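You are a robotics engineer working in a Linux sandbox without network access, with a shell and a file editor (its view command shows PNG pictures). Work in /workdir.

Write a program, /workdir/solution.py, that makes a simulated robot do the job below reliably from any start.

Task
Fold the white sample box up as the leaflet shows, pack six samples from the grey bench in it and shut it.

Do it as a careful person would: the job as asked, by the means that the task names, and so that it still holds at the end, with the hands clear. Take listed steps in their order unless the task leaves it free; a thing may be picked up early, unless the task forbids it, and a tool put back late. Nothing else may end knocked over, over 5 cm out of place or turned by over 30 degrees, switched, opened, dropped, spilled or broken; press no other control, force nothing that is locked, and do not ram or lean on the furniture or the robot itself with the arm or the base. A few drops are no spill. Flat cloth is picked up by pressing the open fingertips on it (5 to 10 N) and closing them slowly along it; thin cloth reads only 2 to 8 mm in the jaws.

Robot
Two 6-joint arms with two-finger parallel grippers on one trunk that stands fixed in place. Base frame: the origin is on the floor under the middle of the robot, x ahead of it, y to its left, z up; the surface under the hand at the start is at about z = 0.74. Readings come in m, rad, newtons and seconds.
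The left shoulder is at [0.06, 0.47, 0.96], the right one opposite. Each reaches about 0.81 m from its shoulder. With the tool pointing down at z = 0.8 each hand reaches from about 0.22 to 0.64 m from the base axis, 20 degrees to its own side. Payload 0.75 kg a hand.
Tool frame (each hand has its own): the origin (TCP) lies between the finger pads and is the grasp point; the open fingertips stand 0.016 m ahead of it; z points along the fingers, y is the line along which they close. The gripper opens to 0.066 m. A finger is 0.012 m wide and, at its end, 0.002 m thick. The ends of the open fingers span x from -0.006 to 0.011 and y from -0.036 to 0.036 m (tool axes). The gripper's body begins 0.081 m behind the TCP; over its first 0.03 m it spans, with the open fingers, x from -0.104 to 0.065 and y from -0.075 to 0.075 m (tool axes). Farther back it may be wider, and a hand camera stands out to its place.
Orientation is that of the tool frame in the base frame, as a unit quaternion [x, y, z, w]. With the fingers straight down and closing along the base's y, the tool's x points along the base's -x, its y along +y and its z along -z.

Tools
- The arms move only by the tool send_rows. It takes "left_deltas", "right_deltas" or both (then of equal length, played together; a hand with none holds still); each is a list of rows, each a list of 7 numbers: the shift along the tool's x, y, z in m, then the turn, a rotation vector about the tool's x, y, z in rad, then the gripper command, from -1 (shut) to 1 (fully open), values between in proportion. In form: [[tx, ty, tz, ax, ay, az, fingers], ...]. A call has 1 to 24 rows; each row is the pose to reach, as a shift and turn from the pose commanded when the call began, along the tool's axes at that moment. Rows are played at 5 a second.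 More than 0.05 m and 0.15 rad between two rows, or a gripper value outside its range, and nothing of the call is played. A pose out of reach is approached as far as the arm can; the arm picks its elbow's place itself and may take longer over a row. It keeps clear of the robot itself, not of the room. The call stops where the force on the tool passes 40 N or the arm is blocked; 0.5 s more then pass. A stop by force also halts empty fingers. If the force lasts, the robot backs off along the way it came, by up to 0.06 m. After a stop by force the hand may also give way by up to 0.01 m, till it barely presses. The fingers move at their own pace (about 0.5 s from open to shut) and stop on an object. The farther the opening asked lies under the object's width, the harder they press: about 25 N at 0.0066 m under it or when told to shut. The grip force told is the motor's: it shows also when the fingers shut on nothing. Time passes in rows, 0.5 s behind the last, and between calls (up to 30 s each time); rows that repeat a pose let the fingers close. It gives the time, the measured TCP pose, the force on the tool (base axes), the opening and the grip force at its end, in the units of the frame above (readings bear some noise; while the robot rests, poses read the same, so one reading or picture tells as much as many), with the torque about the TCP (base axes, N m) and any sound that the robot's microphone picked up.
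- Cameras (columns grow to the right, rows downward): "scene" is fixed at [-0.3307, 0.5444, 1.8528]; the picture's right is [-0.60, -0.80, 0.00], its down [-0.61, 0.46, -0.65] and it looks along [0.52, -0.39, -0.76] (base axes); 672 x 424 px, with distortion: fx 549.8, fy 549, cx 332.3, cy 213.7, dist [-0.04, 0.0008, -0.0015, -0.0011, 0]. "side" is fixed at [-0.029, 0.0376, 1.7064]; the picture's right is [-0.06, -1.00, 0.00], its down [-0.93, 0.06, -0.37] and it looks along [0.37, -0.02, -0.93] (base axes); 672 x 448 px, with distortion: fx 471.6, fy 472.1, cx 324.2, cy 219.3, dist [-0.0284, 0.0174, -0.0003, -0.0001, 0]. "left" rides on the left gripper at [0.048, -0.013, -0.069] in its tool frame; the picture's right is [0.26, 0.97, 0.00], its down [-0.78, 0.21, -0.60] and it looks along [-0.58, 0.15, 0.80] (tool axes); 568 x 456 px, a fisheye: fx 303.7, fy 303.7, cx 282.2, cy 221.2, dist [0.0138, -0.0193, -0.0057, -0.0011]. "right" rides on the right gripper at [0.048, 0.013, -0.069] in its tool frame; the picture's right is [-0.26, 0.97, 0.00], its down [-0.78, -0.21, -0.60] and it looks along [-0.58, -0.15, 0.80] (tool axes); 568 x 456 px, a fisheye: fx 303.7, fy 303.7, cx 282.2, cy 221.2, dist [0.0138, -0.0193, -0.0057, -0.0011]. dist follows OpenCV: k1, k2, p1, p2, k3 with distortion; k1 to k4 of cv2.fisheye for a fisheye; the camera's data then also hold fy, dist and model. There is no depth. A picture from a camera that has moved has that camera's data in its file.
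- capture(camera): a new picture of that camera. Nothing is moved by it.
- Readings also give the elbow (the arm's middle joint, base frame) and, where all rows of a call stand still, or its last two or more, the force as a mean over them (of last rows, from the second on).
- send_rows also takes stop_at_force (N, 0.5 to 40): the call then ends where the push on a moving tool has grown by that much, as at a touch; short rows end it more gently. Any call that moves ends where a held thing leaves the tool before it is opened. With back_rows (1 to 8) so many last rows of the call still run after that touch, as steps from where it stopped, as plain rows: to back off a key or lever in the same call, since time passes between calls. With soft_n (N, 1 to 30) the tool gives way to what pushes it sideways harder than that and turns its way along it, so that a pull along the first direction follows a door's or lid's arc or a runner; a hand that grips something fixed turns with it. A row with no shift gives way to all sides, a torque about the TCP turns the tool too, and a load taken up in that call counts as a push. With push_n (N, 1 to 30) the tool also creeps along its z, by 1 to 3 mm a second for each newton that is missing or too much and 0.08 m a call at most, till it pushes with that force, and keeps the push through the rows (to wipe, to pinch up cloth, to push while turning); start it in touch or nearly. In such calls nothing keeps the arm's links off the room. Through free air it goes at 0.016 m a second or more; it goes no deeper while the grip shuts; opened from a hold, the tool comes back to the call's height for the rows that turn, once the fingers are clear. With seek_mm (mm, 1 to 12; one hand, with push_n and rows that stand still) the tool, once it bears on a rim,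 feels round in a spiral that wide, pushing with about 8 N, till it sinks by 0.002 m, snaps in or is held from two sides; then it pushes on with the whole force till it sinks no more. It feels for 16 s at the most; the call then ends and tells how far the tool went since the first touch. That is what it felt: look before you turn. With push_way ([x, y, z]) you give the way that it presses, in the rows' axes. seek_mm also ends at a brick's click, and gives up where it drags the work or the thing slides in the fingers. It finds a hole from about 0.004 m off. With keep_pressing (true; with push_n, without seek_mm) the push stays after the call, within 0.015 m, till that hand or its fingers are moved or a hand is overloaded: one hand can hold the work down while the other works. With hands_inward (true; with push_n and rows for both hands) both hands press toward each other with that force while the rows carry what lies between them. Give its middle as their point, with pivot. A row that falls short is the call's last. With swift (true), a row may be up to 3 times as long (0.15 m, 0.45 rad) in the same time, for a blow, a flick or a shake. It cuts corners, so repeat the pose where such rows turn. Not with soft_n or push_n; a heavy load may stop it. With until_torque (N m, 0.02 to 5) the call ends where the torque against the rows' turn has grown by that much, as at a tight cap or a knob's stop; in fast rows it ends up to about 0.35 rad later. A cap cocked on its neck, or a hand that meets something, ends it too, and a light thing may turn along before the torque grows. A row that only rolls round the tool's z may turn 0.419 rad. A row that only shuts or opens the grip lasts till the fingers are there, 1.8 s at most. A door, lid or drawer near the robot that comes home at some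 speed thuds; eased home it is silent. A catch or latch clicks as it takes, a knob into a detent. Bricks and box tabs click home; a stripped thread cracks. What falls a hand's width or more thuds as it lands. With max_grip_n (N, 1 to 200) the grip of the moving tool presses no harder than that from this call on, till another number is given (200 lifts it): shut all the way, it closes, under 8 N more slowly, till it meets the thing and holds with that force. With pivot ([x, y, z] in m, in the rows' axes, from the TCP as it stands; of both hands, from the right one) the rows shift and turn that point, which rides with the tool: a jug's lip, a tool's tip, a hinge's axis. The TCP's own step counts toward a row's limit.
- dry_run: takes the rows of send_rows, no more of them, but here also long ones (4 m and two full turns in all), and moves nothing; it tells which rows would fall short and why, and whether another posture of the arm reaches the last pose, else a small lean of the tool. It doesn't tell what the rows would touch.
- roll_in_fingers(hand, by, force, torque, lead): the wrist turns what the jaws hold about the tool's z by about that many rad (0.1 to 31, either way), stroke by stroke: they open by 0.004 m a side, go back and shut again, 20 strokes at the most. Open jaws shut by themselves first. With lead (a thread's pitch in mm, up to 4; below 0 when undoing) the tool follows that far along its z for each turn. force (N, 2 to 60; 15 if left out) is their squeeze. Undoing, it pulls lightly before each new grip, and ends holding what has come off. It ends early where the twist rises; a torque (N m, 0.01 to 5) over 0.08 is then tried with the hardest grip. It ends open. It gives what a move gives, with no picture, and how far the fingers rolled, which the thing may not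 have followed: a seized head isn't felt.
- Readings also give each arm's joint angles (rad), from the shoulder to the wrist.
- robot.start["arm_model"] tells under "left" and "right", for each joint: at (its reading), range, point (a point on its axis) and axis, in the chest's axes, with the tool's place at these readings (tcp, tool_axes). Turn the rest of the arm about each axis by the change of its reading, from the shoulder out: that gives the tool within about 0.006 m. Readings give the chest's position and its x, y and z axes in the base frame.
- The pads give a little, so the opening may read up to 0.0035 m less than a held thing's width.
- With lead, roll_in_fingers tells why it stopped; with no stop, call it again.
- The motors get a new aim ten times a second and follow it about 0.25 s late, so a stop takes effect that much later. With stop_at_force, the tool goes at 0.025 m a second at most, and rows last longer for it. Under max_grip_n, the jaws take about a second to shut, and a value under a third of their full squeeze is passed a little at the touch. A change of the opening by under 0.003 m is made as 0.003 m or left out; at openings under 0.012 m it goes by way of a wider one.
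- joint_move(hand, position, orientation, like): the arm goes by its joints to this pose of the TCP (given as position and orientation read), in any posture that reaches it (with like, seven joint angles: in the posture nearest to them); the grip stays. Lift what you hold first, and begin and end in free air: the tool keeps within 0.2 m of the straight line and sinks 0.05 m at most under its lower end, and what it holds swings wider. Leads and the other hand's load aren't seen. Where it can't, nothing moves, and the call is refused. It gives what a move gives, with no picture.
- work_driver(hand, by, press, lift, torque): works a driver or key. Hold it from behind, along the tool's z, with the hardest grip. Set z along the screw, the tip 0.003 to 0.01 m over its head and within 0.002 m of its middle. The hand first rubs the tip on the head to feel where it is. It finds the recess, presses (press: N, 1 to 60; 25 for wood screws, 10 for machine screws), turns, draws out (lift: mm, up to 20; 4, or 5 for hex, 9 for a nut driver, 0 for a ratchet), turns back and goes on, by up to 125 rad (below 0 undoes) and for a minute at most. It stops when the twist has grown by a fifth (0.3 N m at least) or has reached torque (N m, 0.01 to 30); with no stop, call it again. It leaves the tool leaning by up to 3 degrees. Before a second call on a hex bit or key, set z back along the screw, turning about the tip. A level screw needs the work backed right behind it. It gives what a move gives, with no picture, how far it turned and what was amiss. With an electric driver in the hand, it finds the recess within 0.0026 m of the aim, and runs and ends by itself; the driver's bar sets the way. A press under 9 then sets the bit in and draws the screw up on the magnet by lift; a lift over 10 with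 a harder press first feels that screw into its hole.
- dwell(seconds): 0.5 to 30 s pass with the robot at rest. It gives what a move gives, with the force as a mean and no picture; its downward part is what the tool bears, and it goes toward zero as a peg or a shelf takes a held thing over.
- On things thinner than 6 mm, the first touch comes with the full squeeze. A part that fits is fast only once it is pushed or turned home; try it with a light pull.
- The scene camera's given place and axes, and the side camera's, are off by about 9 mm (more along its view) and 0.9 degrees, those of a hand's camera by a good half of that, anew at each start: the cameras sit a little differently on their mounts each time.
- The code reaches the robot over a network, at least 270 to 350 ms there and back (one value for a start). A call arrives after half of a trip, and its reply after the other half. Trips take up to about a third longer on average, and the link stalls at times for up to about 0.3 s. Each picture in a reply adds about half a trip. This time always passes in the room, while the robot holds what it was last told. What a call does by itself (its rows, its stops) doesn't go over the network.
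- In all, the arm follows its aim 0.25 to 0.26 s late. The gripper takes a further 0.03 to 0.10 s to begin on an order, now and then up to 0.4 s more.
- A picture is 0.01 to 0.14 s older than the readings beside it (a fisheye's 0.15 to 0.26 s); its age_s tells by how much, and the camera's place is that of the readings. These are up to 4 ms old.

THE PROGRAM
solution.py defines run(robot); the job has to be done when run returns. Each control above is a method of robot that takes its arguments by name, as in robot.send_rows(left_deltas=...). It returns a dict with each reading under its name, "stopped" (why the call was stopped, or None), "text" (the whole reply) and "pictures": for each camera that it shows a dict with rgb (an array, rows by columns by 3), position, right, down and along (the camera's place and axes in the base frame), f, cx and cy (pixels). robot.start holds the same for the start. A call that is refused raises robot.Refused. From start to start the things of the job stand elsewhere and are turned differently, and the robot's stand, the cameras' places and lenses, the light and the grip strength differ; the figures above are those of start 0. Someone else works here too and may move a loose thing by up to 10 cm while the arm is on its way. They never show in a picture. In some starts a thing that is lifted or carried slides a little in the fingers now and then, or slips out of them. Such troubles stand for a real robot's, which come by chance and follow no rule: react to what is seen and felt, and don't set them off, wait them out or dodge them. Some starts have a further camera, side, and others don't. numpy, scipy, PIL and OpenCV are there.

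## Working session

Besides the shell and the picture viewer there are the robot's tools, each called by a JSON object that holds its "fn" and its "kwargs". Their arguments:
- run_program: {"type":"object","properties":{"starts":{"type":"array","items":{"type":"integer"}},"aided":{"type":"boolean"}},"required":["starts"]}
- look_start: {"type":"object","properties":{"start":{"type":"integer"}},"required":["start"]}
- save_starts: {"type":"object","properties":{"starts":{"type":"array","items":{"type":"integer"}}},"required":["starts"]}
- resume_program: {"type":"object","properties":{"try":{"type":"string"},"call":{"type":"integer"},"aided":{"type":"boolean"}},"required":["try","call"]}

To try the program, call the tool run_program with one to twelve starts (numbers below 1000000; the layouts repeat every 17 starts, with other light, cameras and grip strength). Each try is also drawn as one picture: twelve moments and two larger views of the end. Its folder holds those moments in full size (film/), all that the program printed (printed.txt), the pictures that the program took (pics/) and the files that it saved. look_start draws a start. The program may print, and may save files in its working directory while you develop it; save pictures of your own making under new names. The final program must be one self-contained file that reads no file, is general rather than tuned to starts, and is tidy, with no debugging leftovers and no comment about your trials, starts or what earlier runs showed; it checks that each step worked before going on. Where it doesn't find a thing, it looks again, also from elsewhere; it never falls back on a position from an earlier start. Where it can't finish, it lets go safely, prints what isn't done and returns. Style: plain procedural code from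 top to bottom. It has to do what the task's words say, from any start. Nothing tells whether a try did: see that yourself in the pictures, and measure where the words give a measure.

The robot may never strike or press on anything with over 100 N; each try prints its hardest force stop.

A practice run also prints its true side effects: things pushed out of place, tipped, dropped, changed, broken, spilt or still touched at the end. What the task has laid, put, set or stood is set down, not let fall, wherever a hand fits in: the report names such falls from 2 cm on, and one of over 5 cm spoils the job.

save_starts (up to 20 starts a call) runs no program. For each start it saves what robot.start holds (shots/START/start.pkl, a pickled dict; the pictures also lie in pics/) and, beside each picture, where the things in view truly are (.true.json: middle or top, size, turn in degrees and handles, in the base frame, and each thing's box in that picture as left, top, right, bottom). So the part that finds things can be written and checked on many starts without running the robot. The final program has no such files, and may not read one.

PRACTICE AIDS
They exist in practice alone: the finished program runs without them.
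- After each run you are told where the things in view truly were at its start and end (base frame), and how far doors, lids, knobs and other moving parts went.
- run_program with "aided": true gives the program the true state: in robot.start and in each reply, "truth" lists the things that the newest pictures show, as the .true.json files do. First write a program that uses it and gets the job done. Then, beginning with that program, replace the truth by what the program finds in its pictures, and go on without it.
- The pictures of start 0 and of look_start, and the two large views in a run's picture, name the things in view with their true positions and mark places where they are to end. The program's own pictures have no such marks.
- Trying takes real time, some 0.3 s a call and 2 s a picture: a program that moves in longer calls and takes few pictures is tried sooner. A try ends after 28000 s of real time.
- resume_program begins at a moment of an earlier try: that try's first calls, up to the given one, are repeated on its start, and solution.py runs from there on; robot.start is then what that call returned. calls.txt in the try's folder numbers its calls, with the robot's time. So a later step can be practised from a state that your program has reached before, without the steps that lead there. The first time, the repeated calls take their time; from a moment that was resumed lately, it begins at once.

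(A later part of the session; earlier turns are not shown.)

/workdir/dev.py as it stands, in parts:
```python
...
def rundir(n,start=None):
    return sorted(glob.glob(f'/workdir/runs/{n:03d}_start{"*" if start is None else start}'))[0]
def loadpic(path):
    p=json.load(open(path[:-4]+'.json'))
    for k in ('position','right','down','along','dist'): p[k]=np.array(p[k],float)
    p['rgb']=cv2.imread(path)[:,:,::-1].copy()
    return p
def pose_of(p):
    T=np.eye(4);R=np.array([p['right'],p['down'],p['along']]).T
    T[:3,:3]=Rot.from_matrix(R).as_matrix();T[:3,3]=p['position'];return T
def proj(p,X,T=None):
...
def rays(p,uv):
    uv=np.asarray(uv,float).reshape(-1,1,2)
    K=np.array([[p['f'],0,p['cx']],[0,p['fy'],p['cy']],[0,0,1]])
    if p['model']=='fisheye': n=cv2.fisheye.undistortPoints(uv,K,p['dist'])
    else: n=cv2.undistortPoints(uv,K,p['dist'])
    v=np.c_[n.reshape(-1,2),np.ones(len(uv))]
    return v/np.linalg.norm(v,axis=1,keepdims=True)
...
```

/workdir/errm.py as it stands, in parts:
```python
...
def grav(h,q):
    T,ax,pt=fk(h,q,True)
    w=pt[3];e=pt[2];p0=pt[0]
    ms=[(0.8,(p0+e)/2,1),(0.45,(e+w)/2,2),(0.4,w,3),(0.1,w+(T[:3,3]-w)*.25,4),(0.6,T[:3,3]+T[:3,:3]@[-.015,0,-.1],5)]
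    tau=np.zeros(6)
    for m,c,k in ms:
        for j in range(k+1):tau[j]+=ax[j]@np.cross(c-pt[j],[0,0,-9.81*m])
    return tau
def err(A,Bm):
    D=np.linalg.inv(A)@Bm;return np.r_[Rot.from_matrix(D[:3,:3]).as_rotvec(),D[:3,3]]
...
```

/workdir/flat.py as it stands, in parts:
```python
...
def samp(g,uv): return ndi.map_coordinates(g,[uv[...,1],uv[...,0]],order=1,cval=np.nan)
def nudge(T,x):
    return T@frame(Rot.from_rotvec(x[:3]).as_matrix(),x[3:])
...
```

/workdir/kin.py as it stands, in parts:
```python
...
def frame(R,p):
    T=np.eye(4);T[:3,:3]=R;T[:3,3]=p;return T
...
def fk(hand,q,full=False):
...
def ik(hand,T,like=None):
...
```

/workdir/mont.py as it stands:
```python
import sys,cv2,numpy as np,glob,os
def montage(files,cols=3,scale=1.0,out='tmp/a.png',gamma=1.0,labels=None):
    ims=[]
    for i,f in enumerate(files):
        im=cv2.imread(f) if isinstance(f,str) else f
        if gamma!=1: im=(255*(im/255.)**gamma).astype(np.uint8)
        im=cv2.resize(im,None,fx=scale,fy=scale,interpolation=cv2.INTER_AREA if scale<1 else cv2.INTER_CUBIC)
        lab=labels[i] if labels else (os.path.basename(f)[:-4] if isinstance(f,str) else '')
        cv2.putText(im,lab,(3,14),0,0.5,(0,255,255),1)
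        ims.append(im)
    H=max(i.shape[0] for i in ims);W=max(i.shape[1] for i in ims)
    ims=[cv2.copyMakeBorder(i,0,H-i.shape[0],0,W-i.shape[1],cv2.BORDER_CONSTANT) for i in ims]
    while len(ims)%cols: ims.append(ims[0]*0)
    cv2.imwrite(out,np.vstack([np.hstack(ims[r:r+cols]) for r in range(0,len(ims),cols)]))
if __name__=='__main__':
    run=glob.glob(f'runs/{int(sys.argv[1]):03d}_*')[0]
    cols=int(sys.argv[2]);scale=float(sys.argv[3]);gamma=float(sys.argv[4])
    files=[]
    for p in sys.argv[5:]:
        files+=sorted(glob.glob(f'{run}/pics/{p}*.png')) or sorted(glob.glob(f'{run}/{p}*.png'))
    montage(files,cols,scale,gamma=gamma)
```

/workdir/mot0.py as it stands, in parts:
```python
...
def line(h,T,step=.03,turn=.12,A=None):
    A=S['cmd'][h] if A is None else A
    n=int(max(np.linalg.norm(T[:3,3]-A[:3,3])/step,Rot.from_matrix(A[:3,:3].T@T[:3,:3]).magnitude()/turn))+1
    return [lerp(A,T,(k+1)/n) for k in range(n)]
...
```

```bash
cd /workdir; cat > errm2.py <<'EOF'
from errm import *
def twist(ax,pt,C):
    return np.r_[C[:3,:3].T@ax,C[:3,:3].T@np.cross(ax,C[:3,3]-pt)]
for st in (1,7):
    L,B=pickle.load(open(f'tmp/cal{st}.pkl','rb'))
    for h in ('left','right'):
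        D=[l for l in L if l['cam']==h and l['info']['n']>90]
        Q=[np.delete(l['r'][h+'_joint angles'],2) for l in D]
        Ms=[np.linalg.inv(frame(Rot.from_quat(l['r'][h+'_orientation']).as_matrix(),l['r'][h+'_position']))@pose_of(l['pic']) for l in D]
        M=frame(Rot.from_matrix([m[:3,:3] for m in Ms]).mean().as_matrix(),np.mean([m[:3,3] for m in Ms],0))
        Q=[ik(h,pose_of(l['pic'])@np.linalg.inv(M),q) for l,q in zip(D,Q)]
        Ws=[np.linalg.cholesky(np.linalg.inv(l['info']['cov']*.3+np.diag([.001**2]*3+[.0003**2]*3))).T for l in D]
        for name in (['box'],['box','gain'],['box','sin'],['box','g'],['box','base'],['box','geo'],['box','sin2'],['box','g','sin']):
            x=None
            def lin(q,l,x):
                q2=q+(0 if x is None else x[:6]);T,ax,pt=fk(h,q2,True);C=T@M
                if x is not None:C=nudge(C,x[6:12])
                Jq=np.array([twist(a,p,C) for a,p in zip(ax,pt)]).T
                cols=[Jq,np.eye(6)];I=np.eye(3)
                tr=lambda v:np.r_[0,0,0,C[:3,:3].T@v]
                cols.append(np.array([twist(I[2],B[:3,3],C),tr(I[0])*.05,tr(I[1])*.05]).T*.2)
                if 'gain' in name:cols.append(Jq*(q-np.mean(Q,0)))
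                if 'sin' in name:cols+=[Jq*np.sin(q),Jq*np.cos(q)]
                if 'sin2' in name:cols+=[Jq*np.sin(2*q),Jq*np.cos(2*q)]
                if 'g' in name:cols+=[Jq*grav(h,q),Jq*np.tanh(grav(h,q)/.1)]
                if 'base' in name:cols.append(np.array([twist(I[0],pt[0],C),twist(I[1],pt[0],C),tr(I[0]),tr(I[1]),tr(I[2])]).T)
                if 'geo' in name:
                    for j in range(5):
                        u=np.cross(ax[j],ax[j+1]) if j!=1 else (pt[2]-pt[1]);u=u/np.linalg.norm(u);v=np.cross(ax[j],u)
                        cols.append(np.array([twist(u,pt[j+1],C),twist(v,pt[j+1],C),tr(u)*.2,tr(v)*.2,tr(ax[j])*.2]).T)
                return np.hstack(cols),err(C,l['T'])
            for it in range(3):
                JE=[lin(q,l,x) for q,l in zip(Q,D)]
                A=np.vstack([W@j for W,(j,e) in zip(Ws,JE)]);b=np.concatenate([W@e for W,(j,e) in zip(Ws,JE)])
                x0=np.zeros(A.shape[1])
                if x is not None:x0[:12]=x[:12]
                w=np.ones(len(b))
                for k in range(4):
                    d=np.linalg.solve(A.T@(A*w[:,None])+np.eye(A.shape[1])/.05**2,A.T@(w*b)-x0/.05**2);w=1/np.sqrt(1+(b-A@d)**2)
                x=x0+d
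            E=np.array([e-j@d for j,e in JE]);tip=np.linalg.inv(M)[:3,3];Et=E[:,3:]+np.cross(E[:,:3],tip)
            print(st,h,name,round((np.sqrt(1+(b-A@d)**2)-1).sum()),np.degrees(E[:,:3].std(0)).round(2),(Et.std(0)*1000).round(2))
            if name[-1] in('gain','sin') and len(name)==2:print('    ',np.degrees(x[:6]).round(1),np.degrees(x[6:9]).round(2),(x[9:12]*1000).round(1),np.degrees(x[15:]).round(1))
EOF
time python3 errm2.py
```

```text
1 left ['box'] 354 [0.21 0.32 0.17] [1.35 0.57 1.12]
1 left ['box', 'gain'] 264 [0.17 0.27 0.16] [1.36 0.58 1.06]
     [-2.3  0.2 -0.6  4.4  1.8 -1.6] [-0.13 -0.67  1.5 ] [ 3.1 -2.7  1.7] [-0.2  0.1  0.3  0.3  0.2  0. ]
1 left ['box', 'sin'] 254 [0.17 0.28 0.16] [1.36 0.59 1.03]
     [-2.3 -0.1 -0.4  4.5  1.4 -1.6] [-0.12 -0.67  1.47] [ 3.2 -2.7  1.7] [-0.2  0.3 -0.2  0.3  0.4 -0.   0.2  0.3 -0.3 -0.1 -0.1 -0.1]
1 left ['box', 'g'] 252 [0.17 0.24 0.16] [1.38 0.67 1.14]
1 left ['box', 'base'] 136 [0.13 0.22 0.13] [1.22 0.41 0.84]
1 left ['box', 'geo'] 280 [0.2  0.28 0.19] [1.28 0.47 0.88]
1 left ['box', 'sin2'] 252 [0.17 0.27 0.15] [1.35 0.61 1.03]
1 left ['box', 'g', 'sin'] 219 [0.16 0.23 0.16] [1.38 0.61 1.04]
1 right ['box'] 128 [0.07 0.11 0.07] [0.65 0.69 0.65]
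1 right ['box', 'gain'] 102 [0.07 0.09 0.08] [0.74 0.52 0.51]
     [ 0.3  0.2 -0.6 -1.1  0.6 -0.3] [ 0.25  0.04 -0.3 ] [-2.5  0.2 -3.3] [ 0.3  0.1  0.3 -0.   0.2  0. ]
1 right ['box', 'sin'] 81 [0.08 0.09 0.07] [0.65 0.51 0.38]
     [-1.  -1.   0.3 -1.  -0.9 -0.3] [ 0.27  0.03 -0.3 ] [-2.6  0.1 -3.5] [ 1.2  0.8 -0.8 -0.   1.4  0.1  0.6  1.  -0.4 -0.1  0.6  0. ]
1 right ['box', 'g'] 111 [0.08 0.1  0.08] [0.64 0.55 0.62]
1 right ['box', 'base'] 122 [0.06 0.1  0.07] [0.59 0.7  0.64]
1 right ['box', 'geo'] 67 [0.06 0.09 0.07] [0.62 0.4  0.27]
1 right ['box', 'sin2'] 83 [0.08 0.1  0.08] [0.64 0.52 0.4 ]
1 right ['box', 'g', 'sin'] 63 [0.07 0.09 0.07] [0.59 0.47 0.33]
7 left ['box'] 210 [0.18 0.2  0.1 ] [1.09 0.75 0.75]
7 left ['box', 'gain'] 201 [0.19 0.21 0.1 ] [1.06 0.66 0.75]
     [ 1.1  0.4 -0.6 -1.7 -1.3 -1.2] [ 0.07 -1.19  0.6 ] [ 1.9  3.4 -4.1] [ 0.2 -0.   0.  -0.  -0.   0. ]
7 left ['box', 'sin'] 192 [0.18 0.2  0.11] [1.09 0.64 0.73]
     [ 1.7  0.6 -0.7 -1.8 -1.3 -1.2] [ 0.05 -1.16  0.57] [ 1.9  3.1 -3.9] [-0.3 -0.1  0.2 -0.1  0.1 -0.  -0.6 -0.2 -0.   0.2  0.1 -0.2]
7 left ['box', 'g'] 196 [0.18 0.21 0.1 ] [1.07 0.68 0.73]
7 left ['box', 'base'] 156 [0.15 0.2  0.1 ] [0.98 0.53 0.69]
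7 left ['box', 'geo'] 147 [0.17 0.2  0.1 ] [1.04 0.57 0.65]
7 left ['box', 'sin2'] 193 [0.18 0.2  0.11] [1.07 0.66 0.73]
7 left ['box', 'g', 'sin'] 188 [0.18 0.2  0.12] [1.09 0.62 0.72]
7 right ['box'] 137 [0.12 0.11 0.08] [0.76 0.84 0.47]
7 right ['box', 'gain'] 129 [0.11 0.11 0.08] [0.74 0.77 0.48]
     [ 0.8  0.3 -0.3 -3.5  1.2  1.8] [-0.26 -1.67  1.04] [ 0.8 -3.6 -2.6] [ 0.1 -0.1  0.1 -0.  -0.1  0. ]
7 right ['box', 'sin'] 115 [0.1  0.1  0.08] [0.8  0.64 0.48]
     [ 0.2  0.3  0.5 -3.4  0.9  1.9] [-0.27 -1.69  1.08] [ 0.7 -3.7 -2.8] [ 0.6 -0.1 -0.9 -0.   0.2  0.   0.3  0.2 -0.3 -0.1  0.3 -0. ]
7 right ['box', 'g'] 128 [0.12 0.11 0.1 ] [0.74 0.74 0.52]
7 right ['box', 'base'] 92 [0.09 0.1  0.08] [0.59 0.54 0.44]
7 right ['box', 'geo'] 66 [0.09 0.08 0.08] [0.52 0.44 0.35]
7 right ['box', 'sin2'] 116 [0.1  0.1  0.09] [0.81 0.64 0.49]
7 right ['box', 'g', 'sin'] 103 [0.11 0.12 0.09] [0.73 0.57 0.41]
real	0m3.363s
user	0m3.472s
sys	0m0.096s
```

```bash
cd /workdir; python3 -c "
from dev import *
from mont import montage
L,B=pickle.load(open('tmp/cal1.pkl','rb'))
ims=[]
for h in ('left','right'):
  for w in (0.066,0.033,0):
    D=[l for l in L if l['cam']==h and abs(l['r'][h+'_width']-w)<.008]
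    print(h,len(D),np.mean([l['r'][h+'_width'] for l in D]),np.std([l['r'][h+'_width'] for l in D]))
    m=np.percentile([l['pic']['rgb'] for l in D],75,axis=0)[:,:,::-1]
    m=(255*(m/255)**.55).astype(np.uint8).copy();cv2.imwrite(f'tmp/fing_{h}{int(w*1000)}.png',m)
    for x in range(0,568,50):cv2.line(m,(x,0),(x,6),(0,0,255))
    for x in range(0,456,50):cv2.line(m,(0,x),(6,x),(0,0,255))
    ims.append(m)
montage(ims,3,1.1)
"
```

```text
left 26 0.066 0.0
left 19 0.03280000000000001 6.938893903907228e-18
left 25 0.0 0.0
right 14 0.06600000000000003 2.7755575615628914e-17
right 14 0.0328 0.0
right 14 0.0 0.0
```

View /workdir/tmp/a.png

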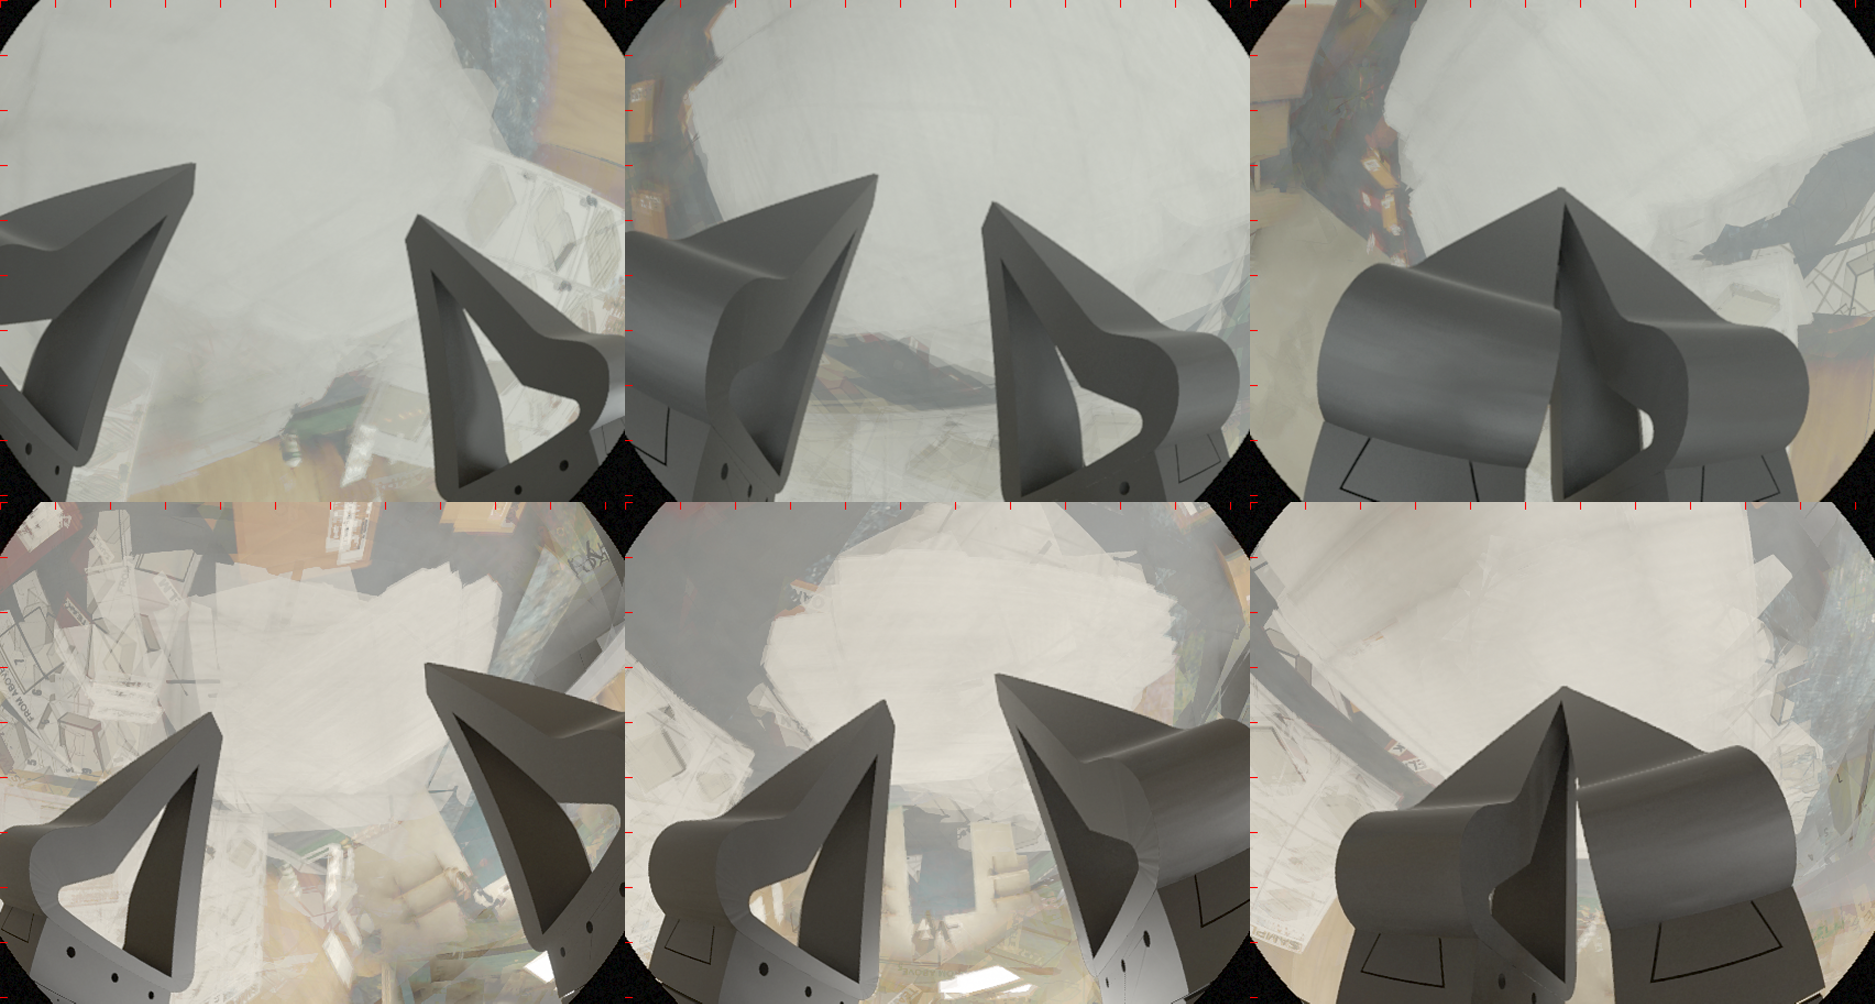

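```bash
cd /workdir; python3 -c "
from errm import *
L,B=pickle.load(open('tmp/cal1.pkl','rb'))
p=L[0]['pic']
M=np.array([[ 0.2554,-0.7764,-0.5761,0.0482],[0.9668,0.2044,0.1532,-0.0131],[-0.0012,-0.5962,0.8029,-0.0695],[0,0,0,1]])
def tri(obs,M):
    A=0;b=0
    for u,v,y in obs:
        d=M[:3,:3]@rays(p,[u/1.1,v/1.1])[0];P=np.eye(3)-np.outer(d,d);A=A+P;b=b+P@(M[:3,3]-[0,y,0])
    return np.linalg.solve(A,b)*1000
for MM in (M,nudge(M,np.r_[np.radians([-.13,-.67,1.5]),.0031,-.0027,.0017])):
  print('near A',tri([(195,163,-.033),(253,175,-.0164),(311,188,0)],MM),'near B',tri([(418,214,.033),(368,202,.0164),(312,188,0)],MM))
  print('far A',tri([(193,193,-.033),(249,203,-.0164)],MM),'far B',tri([(405,240,.033),(357,229,.0164)],MM))
  print('hole apex A',tri([(168,214,-.033),(230,229,-.0164)],MM),'B',tri([(431,268,.033),(375,257,.0164)],MM))
  print('hole base -x A',tri([(80,452,-.033),(157,477,-.0164)],MM),'B',tri([(460,489,.033),(389,499,.0164)],MM))
  print('knee in B',tri([(545,336,.033),(476,330,.0164),(373,320,0)],MM),'knee out B',tri([(580,329,.033),(535,329,.0164),(472,322,0)],MM))
  print('bulge B',tri([(609,385,.033),(553,385,.0164),(438,390,0)],MM))
  print('screw B',tri([(564,465,.033),(500,487,.0164)],MM))
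"
python3 -c "
from dev import *
from mont import montage
ims=[]
for n in ('020','027','034','038'):
    p=loadpic(rundir(3)+f'/pics/{n}_left.png')
    xs=np.arange(.33-.13,.33+.13,.0005);zs=np.arange(1.12,.86,-.0005);X,Z=np.meshgrid(xs,zs)
    y=-.064+(.033 if n in('020','034') else 0)
    uv=proj(p,np.stack([X,0*X+y,Z],-1)).astype(np.float32)
    im=cv2.remap(p['rgb'][:,:,::-1].copy(),uv[...,0],uv[...,1],cv2.INTER_CUBIC)
    for k in range(0,520,20):cv2.line(im,(k,0),(k,4),(0,0,255));cv2.line(im,(0,k),(4,k),(0,0,255))
    ims.append(im)
montage(ims[:3],3,1,gamma=.6)
"
```

```text
near A [ 7.2802 -2.0416 13.3415] near B [ 7.2567 -1.6076 13.5977]
far A [-1.6456 -1.6421 12.6661] far B [-3.6144 -0.8207 15.2677]
hole apex A [-1.1106 -4.3112 -1.5048] B [ 1.8102 -0.2825 -4.6715]
hole base -x A [-19.752   -8.1698 -57.9723] B [-11.2615   0.9349 -59.3425]
knee in B [ 19.8416   2.5079 -42.6026] knee out B [ 17.4999  21.6919 -38.0757]
bulge B [ 26.4653   3.9643 -56.8524]
screw B [ 11.0059   6.9918 -64.1602]
near A [ 9.335   0.0577 16.259 ] near B [ 8.2754  0.519  16.4989]
far A [ 0.6373  0.2186 15.6342] far B [-2.9261  1.0724 18.2072]
hole apex A [ 1.375  -2.4874  1.3274] B [ 2.4073  1.7086 -1.6494]
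hole base -x A [-16.7384  -7.138  -54.9959] B [-11.424    2.6129 -56.4919]
knee in B [ 20.4853   4.8996 -39.5281] knee out B [ 17.3924  24.5628 -34.9047]
bulge B [ 26.9141   6.76   -53.8206]
screw B [ 10.4635  10.0017 -61.344 ]
```

View /workdir/tmp/a.png

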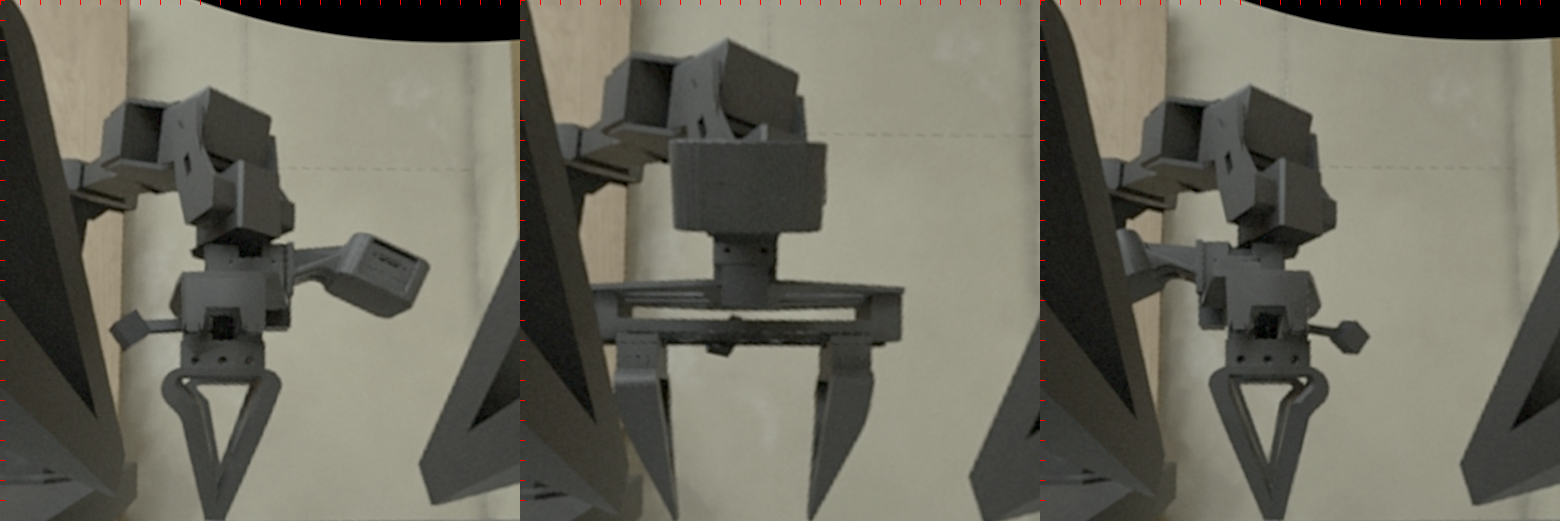

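```bash
cd /workdir
python3 -c "
from errm import *
for st in (1,7):
  LL=pickle.load(open(rundir(4,st)+'/log.pkl','rb'));LL=[l for l in LL if 'pic' not in l]
  for h in ('left','right'):
    rows=[];prev=None;pc=None
    for l in LL:
        q=np.delete(l['r'][h+'_joint angles'],2);qc=ik(h,l['cmd'][h],q)
        if pc is not None and abs(qc-pc).max()>1e-4:
            T=l['cmd'][h];A=pT
            b=frame(A[:3,:3],A[:3,3]);n=.9
            Tm=frame(T[:3,:3]@Rot.from_rotvec(.08*Rot.from_matrix(T[:3,:3].T@A[:3,:3]).as_rotvec()).as_matrix(),T[:3,3]*.92+A[:3,3]*.08)
            d=qc-ik(h,Tm,q)
            _,ax,pt=fk(h,q,True);J=np.c_[np.cross(ax,T[:3,3]-pt),ax]
            tau=J@np.r_[l['r'][h+'_force'],l['r'][h+'_ft_torque']]
            rows.append((q-qc,d,grav(h,q),q-prev,tau))
        prev=q;pc=qc;pT=l['cmd'][h]
    R=np.array(rows)
    for j in range(6):
        m=(abs(R[:,3,j])>.015)&(np.sign(R[:,3,j])==np.sign(R[:,1,j]))&(abs(R[:,1,j])>.002)
        A=np.c_[np.sign(R[m,1,j]),R[m,2,j],np.ones(m.sum()),np.sign(R[m,1,j])*abs(R[m,2,j])]
        if j in(0,3,4,5):A=A[:,:3]
        x=np.linalg.lstsq(A,R[m,0,j],rcond=None)[0]
        A2=np.c_[R[:,0,j],R[:,2,j],np.ones(len(R))];k=np.linalg.lstsq(A2,R[:,4,j],rcond=None)[0]
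        print(st,h,j,m.sum(),'fric,grav,const mrad',(x*1000).round(2),'res',(np.std(R[m,0,j]-A@x)*1000).round(2),'kp',k.round(2),np.std(R[:,4,j]-A2@k).round(2))
"
```

```text
1 left 0 66 fric,grav,const mrad [-3.66  0.   -2.24] res 2.71 kp [40.28  0.    0.1 ] 0.68
1 left 1 70 fric,grav,const mrad [-4.57  1.94 -9.69 -1.08] res 3.91 kp [16.76  0.06 -0.05] 0.94
1 left 2 70 fric,grav,const mrad [ -3.86   5.   -14.85  -1.21] res 5.29 kp [199.06  -0.26   0.6 ] 1.56
1 left 3 44 fric,grav,const mrad [ -1.15 -22.37   6.13] res 5.21 kp [17.05  0.62 -0.13] 0.29
1 left 4 77 fric,grav,const mrad [-1.79 11.63 -0.3 ] res 4.06 kp [-44.66  -0.44  -0.04] 1.72
1 left 5 74 fric,grav,const mrad [ -4.08 -76.08  -6.48] res 8.1 kp [5.32 0.74 0.02] 0.08
1 right 0 37 fric,grav,const mrad [-2.29  0.    0.2 ] res 2.12 kp [96.3   0.    0.01] 1.14
1 right 1 37 fric,grav,const mrad [-10.45   4.3  -20.49  -0.48] res 3.09 kp [27.3  -0.07  0.77] 0.97
1 right 2 40 fric,grav,const mrad [10.05 -4.8   7.21 -5.21] res 6.04 kp [176.71   2.54  -7.25] 1.72
1 right 3 30 fric,grav,const mrad [-2.39 -0.39 -6.84] res 4.02 kp [-17.63   0.31  -0.13] 0.27
1 right 4 49 fric,grav,const mrad [-2.4  10.87  6.6 ] res 4.02 kp [-80.39   1.83   0.71] 2.01
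1 right 5 54 fric,grav,const mrad [-5.54 51.48  3.28] res 4.65 kp [ 8.53 -0.1  -0.01] 0.07
7 left 0 66 fric,grav,const mrad [-3.51  0.   -0.4 ] res 3.23 kp [49.71  0.   -0.01] 0.69
7 left 1 73 fric,grav,const mrad [ -7.26   3.05 -16.91  -0.72] res 3.77 kp [ 9.02  0.11 -0.46] 0.86
7 left 2 68 fric,grav,const mrad [-6.38 -0.9   2.47 -0.32] res 6.39 kp [186.94   1.4   -4.27] 1.77
7 left 3 35 fric,grav,const mrad [ -2.41 -26.89   4.3 ] res 5.16 kp [10.71  0.55 -0.04] 0.27
7 left 4 74 fric,grav,const mrad [-2.11 -5.71  0.12] res 3.65 kp [-113.1    -1.37   -0.12] 1.77
7 left 5 66 fric,grav,const mrad [  -4.16 -106.39   -2.84] res 5.38 kp [6.74 0.95 0.03] 0.07
7 right 0 44 fric,grav,const mrad [-2.55  0.    0.71] res 2.79 kp [49.84  0.    0.02] 0.97
7 right 1 39 fric,grav,const mrad [-3.79  3.11 -9.91 -1.11] res 4.46 kp [29.7  -0.02  0.34] 1.06
7 right 2 41 fric,grav,const mrad [ -5.8  -14.91  44.93  -0.64] res 7.23 kp [151.87   2.91  -8.87] 1.83
7 right 3 33 fric,grav,const mrad [-1.43  2.58 -9.19] res 4.31 kp [-21.81   0.39  -0.21] 0.25
7 right 4 51 fric,grav,const mrad [-2.13  3.1   5.98] res 4.83 kp [-35.48   1.08   0.34] 1.92
7 right 5 48 fric,grav,const mrad [-6.   79.74  4.4 ] res 4.3 kp [10.82 -0.79 -0.04] 0.06
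```

```bash
cd /workdir; python3 -c "
from errm import *
LL=pickle.load(open(rundir(4,1)+'/log.pkl','rb'));LL=[l for l in LL if 'pic' not in l]
h='left';prev=0
for l in LL[:48]:
    q=np.delete(l['r'][h+'_joint angles'],2);qc=ik(h,l['cmd'][h],q)
    T=frame(Rot.from_quat(l['r'][h+'_orientation']).as_matrix(),l['r'][h+'_position']);q=ik(h,T,q)
    print(np.round((qc-prev)*1000).astype(int),np.round((q-qc)*1000).astype(int),((T[:3,3]-l['cmd'][h][:3,3])*1000).round(1),l['r'][h+'_force']);prev=qc
"
```

```text
[ 616  629 1352  433 1384 -144] [ 1 -8  6  2 -4 -1] [-0.7 -0.6  2.3] [-2.7, 1.6, 2.1]
[ 604 -191  173 -819 -172 2595] [ -3 -11  12  -4  -3   2] [1.1 3.3 1.9] [-2.5, 10.2, -0.4]
[ -766   176  -325  1021   338 -1497] [-1 -4  8  6  0 -3] [-1.6  0.   0.8] [-12.0, 5.6, 0.4]
[ 168  -40  151 -160 -368  470] [ -4  18  -5  12   2 -13] [ 0.4 -0.2 -7. ] [9.3, -6.3, -1.6]
[ -337  -257   646   241  -191 -1974] [  5  16  -6  17  -1 -10] [ 0.2 -4.  -3.3] [7.5, -3.5, -3.5]
[ 667  450 -826 -871  433  189] [-4 -4  1  2  3  5] [1.1 1.3 1.9] [-4.3, 7.0, 1.9]
[-338   31  -28  373  115  276] [ 3 -2  2  3  2 -3] [-1.6 -1.1  0.9] [-12.1, 8.6, 0.6]
[-180 -949 1197  309 -847 -704] [ -4   8  -4  17   5 -18] [ 0.3 -1.4 -0.7] [6.5, -3.5, 0.5]
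[-36  68 -75   5  21 -34] [ -6 -12  19  18   4 -20] [-5.3  1.9 -0.8] [-7.2, 1.4, 0.2]
[ 36 -68  75  -5 -21  34] [-13   4   3  23   2 -31] [ 0.5  1.2 -1.2] [7.4, -2.1, -1.4]
[ 43 -70  71 -12 -18  47] [-14   6   2  26   0 -36] [ 1.3  0.9 -1.1] [7.8, -1.5, -0.5]
[-43  70 -71  12  18 -47] [ -5  -9  17  22   3 -24] [-5.1  1.  -1.3] [-6.5, 1.8, 0.1]
[-87 -29  30  21  36 -95] [  1   8   2  23  -4 -19] [-0.4 -2.5 -1.7] [7.5, -4.2, -0.9]
[ 87  29 -30 -21 -36  95] [ -9 -11  23  27  -1 -31] [-5.4  2.3 -2.1] [-5.0, 3.9, -0.2]
[ 81  34 -37 -26 -30  94] [ -9 -10  16  21   4 -25] [-3.9  2.7 -1. ] [-5.7, 4.3, -0.1]
[-81 -34  37  26  30 -94] [  3   8  -1  19  -3 -16] [-0.2 -2.9 -1.1] [5.4, -3.5, -1.2]
[  0 -50 -44 -50  82  68] [ -1   4  17  19  -3 -23] [-4.8  0.1 -5.3] [0.6, -0.3, -4.8]
[  0  50  44  50 -82 -68] [  0 -11  -2  14   0 -12] [ 1.  -2.1  4.9] [0.3, 0.0, 4.5]
[  0  58  38  67 -81 -84] [ -1 -11  -5  17   5 -17] [ 1.5 -2.6  5.7] [0.5, -0.5, 3.5]
[  0 -58 -38 -67  81  84] [  0   5  16  20  -6 -24] [-4.6  0.1 -5.4] [-0.9, -0.5, -5.0]
[  474   849 -1507  -417  1224  1789] [ -7 -10  10   3  -3  -6] [1.3 2.5 2. ] [-8.0, 11.8, -3.5]
[-521   91  399  508 -263   94] [  2  -7  -1   2  -6 -13] [ 1.3 -1.8  3. ] [1.6, -1.0, 2.9]
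[   74  -577   829  -410  -842 -2318] [ 4 13 -9 13  4 -5] [-0.2 -3.7 -2.4] [7.3, -5.1, -2.0]
[  46  378 -652  139  579  111] [-7 -9 11  7 -5 -7] [0.2 2.2 1.8] [-8.9, 6.3, 0.1]
[ 370  342 -465 -420  473 2317] [-4 -5  0 -2 -1 -9] [2.3 0.8 2.2] [-6.7, 9.6, 1.2]
[-639 -173  297  773 -166 -952] [ 2 -8 18  9 -5 -5] [-3.3 -1.4  0.6] [-12.3, 2.0, 1.3]
[ 550  -12   21 -435 -436 -662] [ -5  19 -16   6   9   6] [ 1.5  0.1 -5.1] [9.4, -8.5, -2.2]
[  370  -233   561 -1087   -88   741] [ -7  12 -10   2  -5  -4] [ 2.5 -0.8 -3.4] [4.3, -7.9, -4.4]
[-52  24 -47 -17 -13 -46] [  2 -10   2   8   3   1] [-1.6 -0.3  3.3] [-5.0, 7.1, 2.6]
[ 52 -24  47  17  13  46] [-8  7 -8  0 -6 -9] [ 3.1 -0.8 -1.6] [3.7, -7.8, -5.6]
[ 54 -21  41  21  15  44] [ -5  12 -13  -3   1  -6] [ 2.9 -1.7 -1.8] [4.5, -7.3, -4.6]
[-54  21 -41 -21 -15 -44] [ 2 -9  4  2  4  7] [-1.1  0.5  2.8] [-2.9, 7.3, 1.9]
[-25 -51  97 -28 -44  25] [ 4 11 -9  2  4 -3] [-0.5 -2.2 -2.2] [3.1, -8.4, -3.3]
[ 25  51 -97  28  44 -25] [ -4 -12   9  -3  -1   8] [0.9 2.4 3. ] [-3.0, 7.8, 2.0]
[  22   53 -103   25   46  -26] [ -4 -11   9  -3  -2   9] [1.2 2.3 2.7] [-2.6, 8.5, 1.3]
[-22 -53 103 -25 -46  26] [ 2  7 -2 -2 -1 -1] [-0.4 -0.7 -2.3] [3.8, -8.7, -4.1]
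[  0 -53 -10  18  43 -48] [ 0  8  6 -2 -3  6] [-0.9  1.9 -4.3] [0.5, -1.6, -4.3]
[  0  53  10 -18 -43  48] [  0 -15  -3   1   1  -5] [ 0.8 -2.5  6.4] [-0.1, -0.5, 3.3]
[  0  56   3 -19 -40  48] [  1 -11  -5  -2  -1  -2] [ 1.4 -3.6  5.2] [-0.1, -1.3, 2.7]
[  0 -56  -3  19  40 -48] [ 1 14 -2 -4 -5  7] [ 0.  -0.3 -5. ] [0.9, -3.3, -4.5]
[ -566   -26  -627   759   525 -1238] [ -2 -15  24   7 -15   2] [-2.6  1.1 -0.4] [-10.6, 7.1, -4.0]
[  97 -309  726  421 -771 1578] [ -9   7   0   8  -2 -16] [ 2.1  1.4 -2.2] [7.7, -4.6, -1.6]
[ 384   95  -29 -823   81  336] [ -4 -16   5   0  -4   2] [1.2 0.9 4.8] [-0.6, 2.9, 1.4]
[-290  -34 -252  798  124  629] [ 5  6 11 -1 -5 -4] [-3.4  0.4 -6.2] [2.5, -2.9, -3.2]
[ -403   391  -157   200   173 -2184] [  5 -11  16  13  -5  -3] [-4.2 -2.9  2.1] [-9.3, 3.4, 0.9]
[  944    31   108 -1269    26  3267] [ -6 -13  11  -4  -3  -1] [2.5 2.7 3.5] [-1.2, 9.0, 2.1]
[ -723  -666   679  1347  -712 -2772] [ 2  0 15 17 -1 -8] [-5.1  0.8 -3.4] [-2.1, 0.5, -3.3]
[  81  642 -973 -460  724  318] [ -8 -13  15  11  -4  -8] [-0.7  2.5  2.6] [-10.1, 7.9, 0.2]
```

```bash
cd /workdir
cat > fing.py <<'EOF'
from errm import *
def mount(h):
    s=1 if h=='left' else -1
    R=Rot.from_matrix(np.array([[.2554*s,-.7757,-.577],[.9668,.2055*s,.153*s],[0,-.597,.802]])).as_matrix()
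    return frame(R,[.048,-.013*s,-.069])
V0=np.array([[8.5,1.5,16],[18,23,-35],[8.5,0,16],[-1.5,0,16],[-12.5,3,-50]])/1000
def fpts(V,w):
    P=[];Tn=[]
    for s in (-1,1):
        for (a,b,n,lo,hi) in ((0,1,12,.04,.75),(2,3,5,.2,.8),(3,4,12,.04,.8)):
            if w<.01 and a>0:continue
            for t in np.linspace(lo,hi,n):
                P.append((V[a]*(1-t)+V[b]*t+[0,w/2,0])*[1,s,1]);d=(V[b]-V[a])*[1,s,1]*(1 if a else -1)*s;Tn.append(d/np.linalg.norm(d))
    return np.array(P),np.array(Tn)
if __name__=='__main__':
  data=[]
  for st in (1,7):
    L,B=pickle.load(open(f'tmp/cal{st}.pkl','rb'))
    for k,h in enumerate(('left','right')):
        for w in (0.066,0.0328,0):
            D=[l for l in L if l['cam']==h and abs(l['r'][h+'_width']-w)<.008]
            g=np.percentile([l['pic']['rgb'].mean(2) for l in D],85,axis=0)
            data.append(((st>1)*2+k,h,w,D[0]['pic'],cv2.GaussianBlur(g,(0,0),.7)))
  x=np.zeros(24+15)
  def pred(x,d):
    c,h,w,p,g=d;V=V0+x[24:].reshape(5,3);P,Tn=fpts(V,w);M=nudge(mount(h),x[c*6:c*6+6])
    uv=proj(p,P,M);t=proj(p,P+Tn*.0005,M)-uv;t/=np.linalg.norm(t,axis=1,keepdims=True);return uv,np.c_[t[:,1],-t[:,0]]
  for R in (22,14,8,5,3,3):
    obs=[]
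    for d in data:
        uv,n=pred(x,d);s=np.arange(-R-1,R+1.01,.25);G=samp(d[4],uv[:,None]+s[None,:,None]*n[:,None]);D=np.nan_to_num(G[:,8:]-G[:,:-8])
        D*=np.sign(D.sum());k=D.argmax(1);obs.append((uv+s[4:-4][k][:,None]*n,n,D.max(1)>10))
    sig=np.r_[np.tile([.01]*3+[.003]*3,4),[.003]*15]
    f=lambda x:np.r_[np.concatenate([((pred(x,d)[0]-o[0])*o[1]).sum(1)*o[2]/.3 for d,o in zip(data,obs)]),x/sig,(x[24:].reshape(5,3)[[0,2,3],2])/.0001,(x[[24+7,24+10]])/.0001,(x[24]-x[30])/.0002]
    r=least_squares(f,x,loss='soft_l1',x_scale=sig);x=r.x;print(R,np.median(abs(r.fun[:-45]))*.3,np.std(r.fun[:-45])*.3)
  print((V0+x[24:].reshape(5,3))*1000);print(np.degrees(x[:24].reshape(4,6)[:,:3]),x[:24].reshape(4,6)[:,3:]*1000)
EOF
python3 fing.py
```

```text
22 0.3788196214794093 1.6085301417301447
14 0.24658611383190981 0.5074371670581894
8 0.22145611901694864 0.5521166764890887
5 0.24313601027467435 0.5475127134933098
3 0.27317040359308 0.5152419394607818
3 0.21999169829453874 0.5074485439814874
[[  8.6882   0.0571  16.0172]
 [ 15.2534  13.9894 -16.3325]
 [  8.6775   0.1541  16.0548]
 [ -1.7143  -0.0345  15.9246]
 [-30.229    8.334  -67.2023]]
[[ 0.105   0.3289  0.3386]
 [ 0.2398  0.0519 -0.2844]
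 [ 0.058  -0.1148 -0.7577]
 [-0.1113 -0.6926 -0.0417]] [[ 1.5015 -1.4424  0.9005]
 [-3.1319  0.505  -3.1098]
 [ 0.4091  4.7155 -4.9012]
 [-1.4136 -2.8292 -2.2002]]
```

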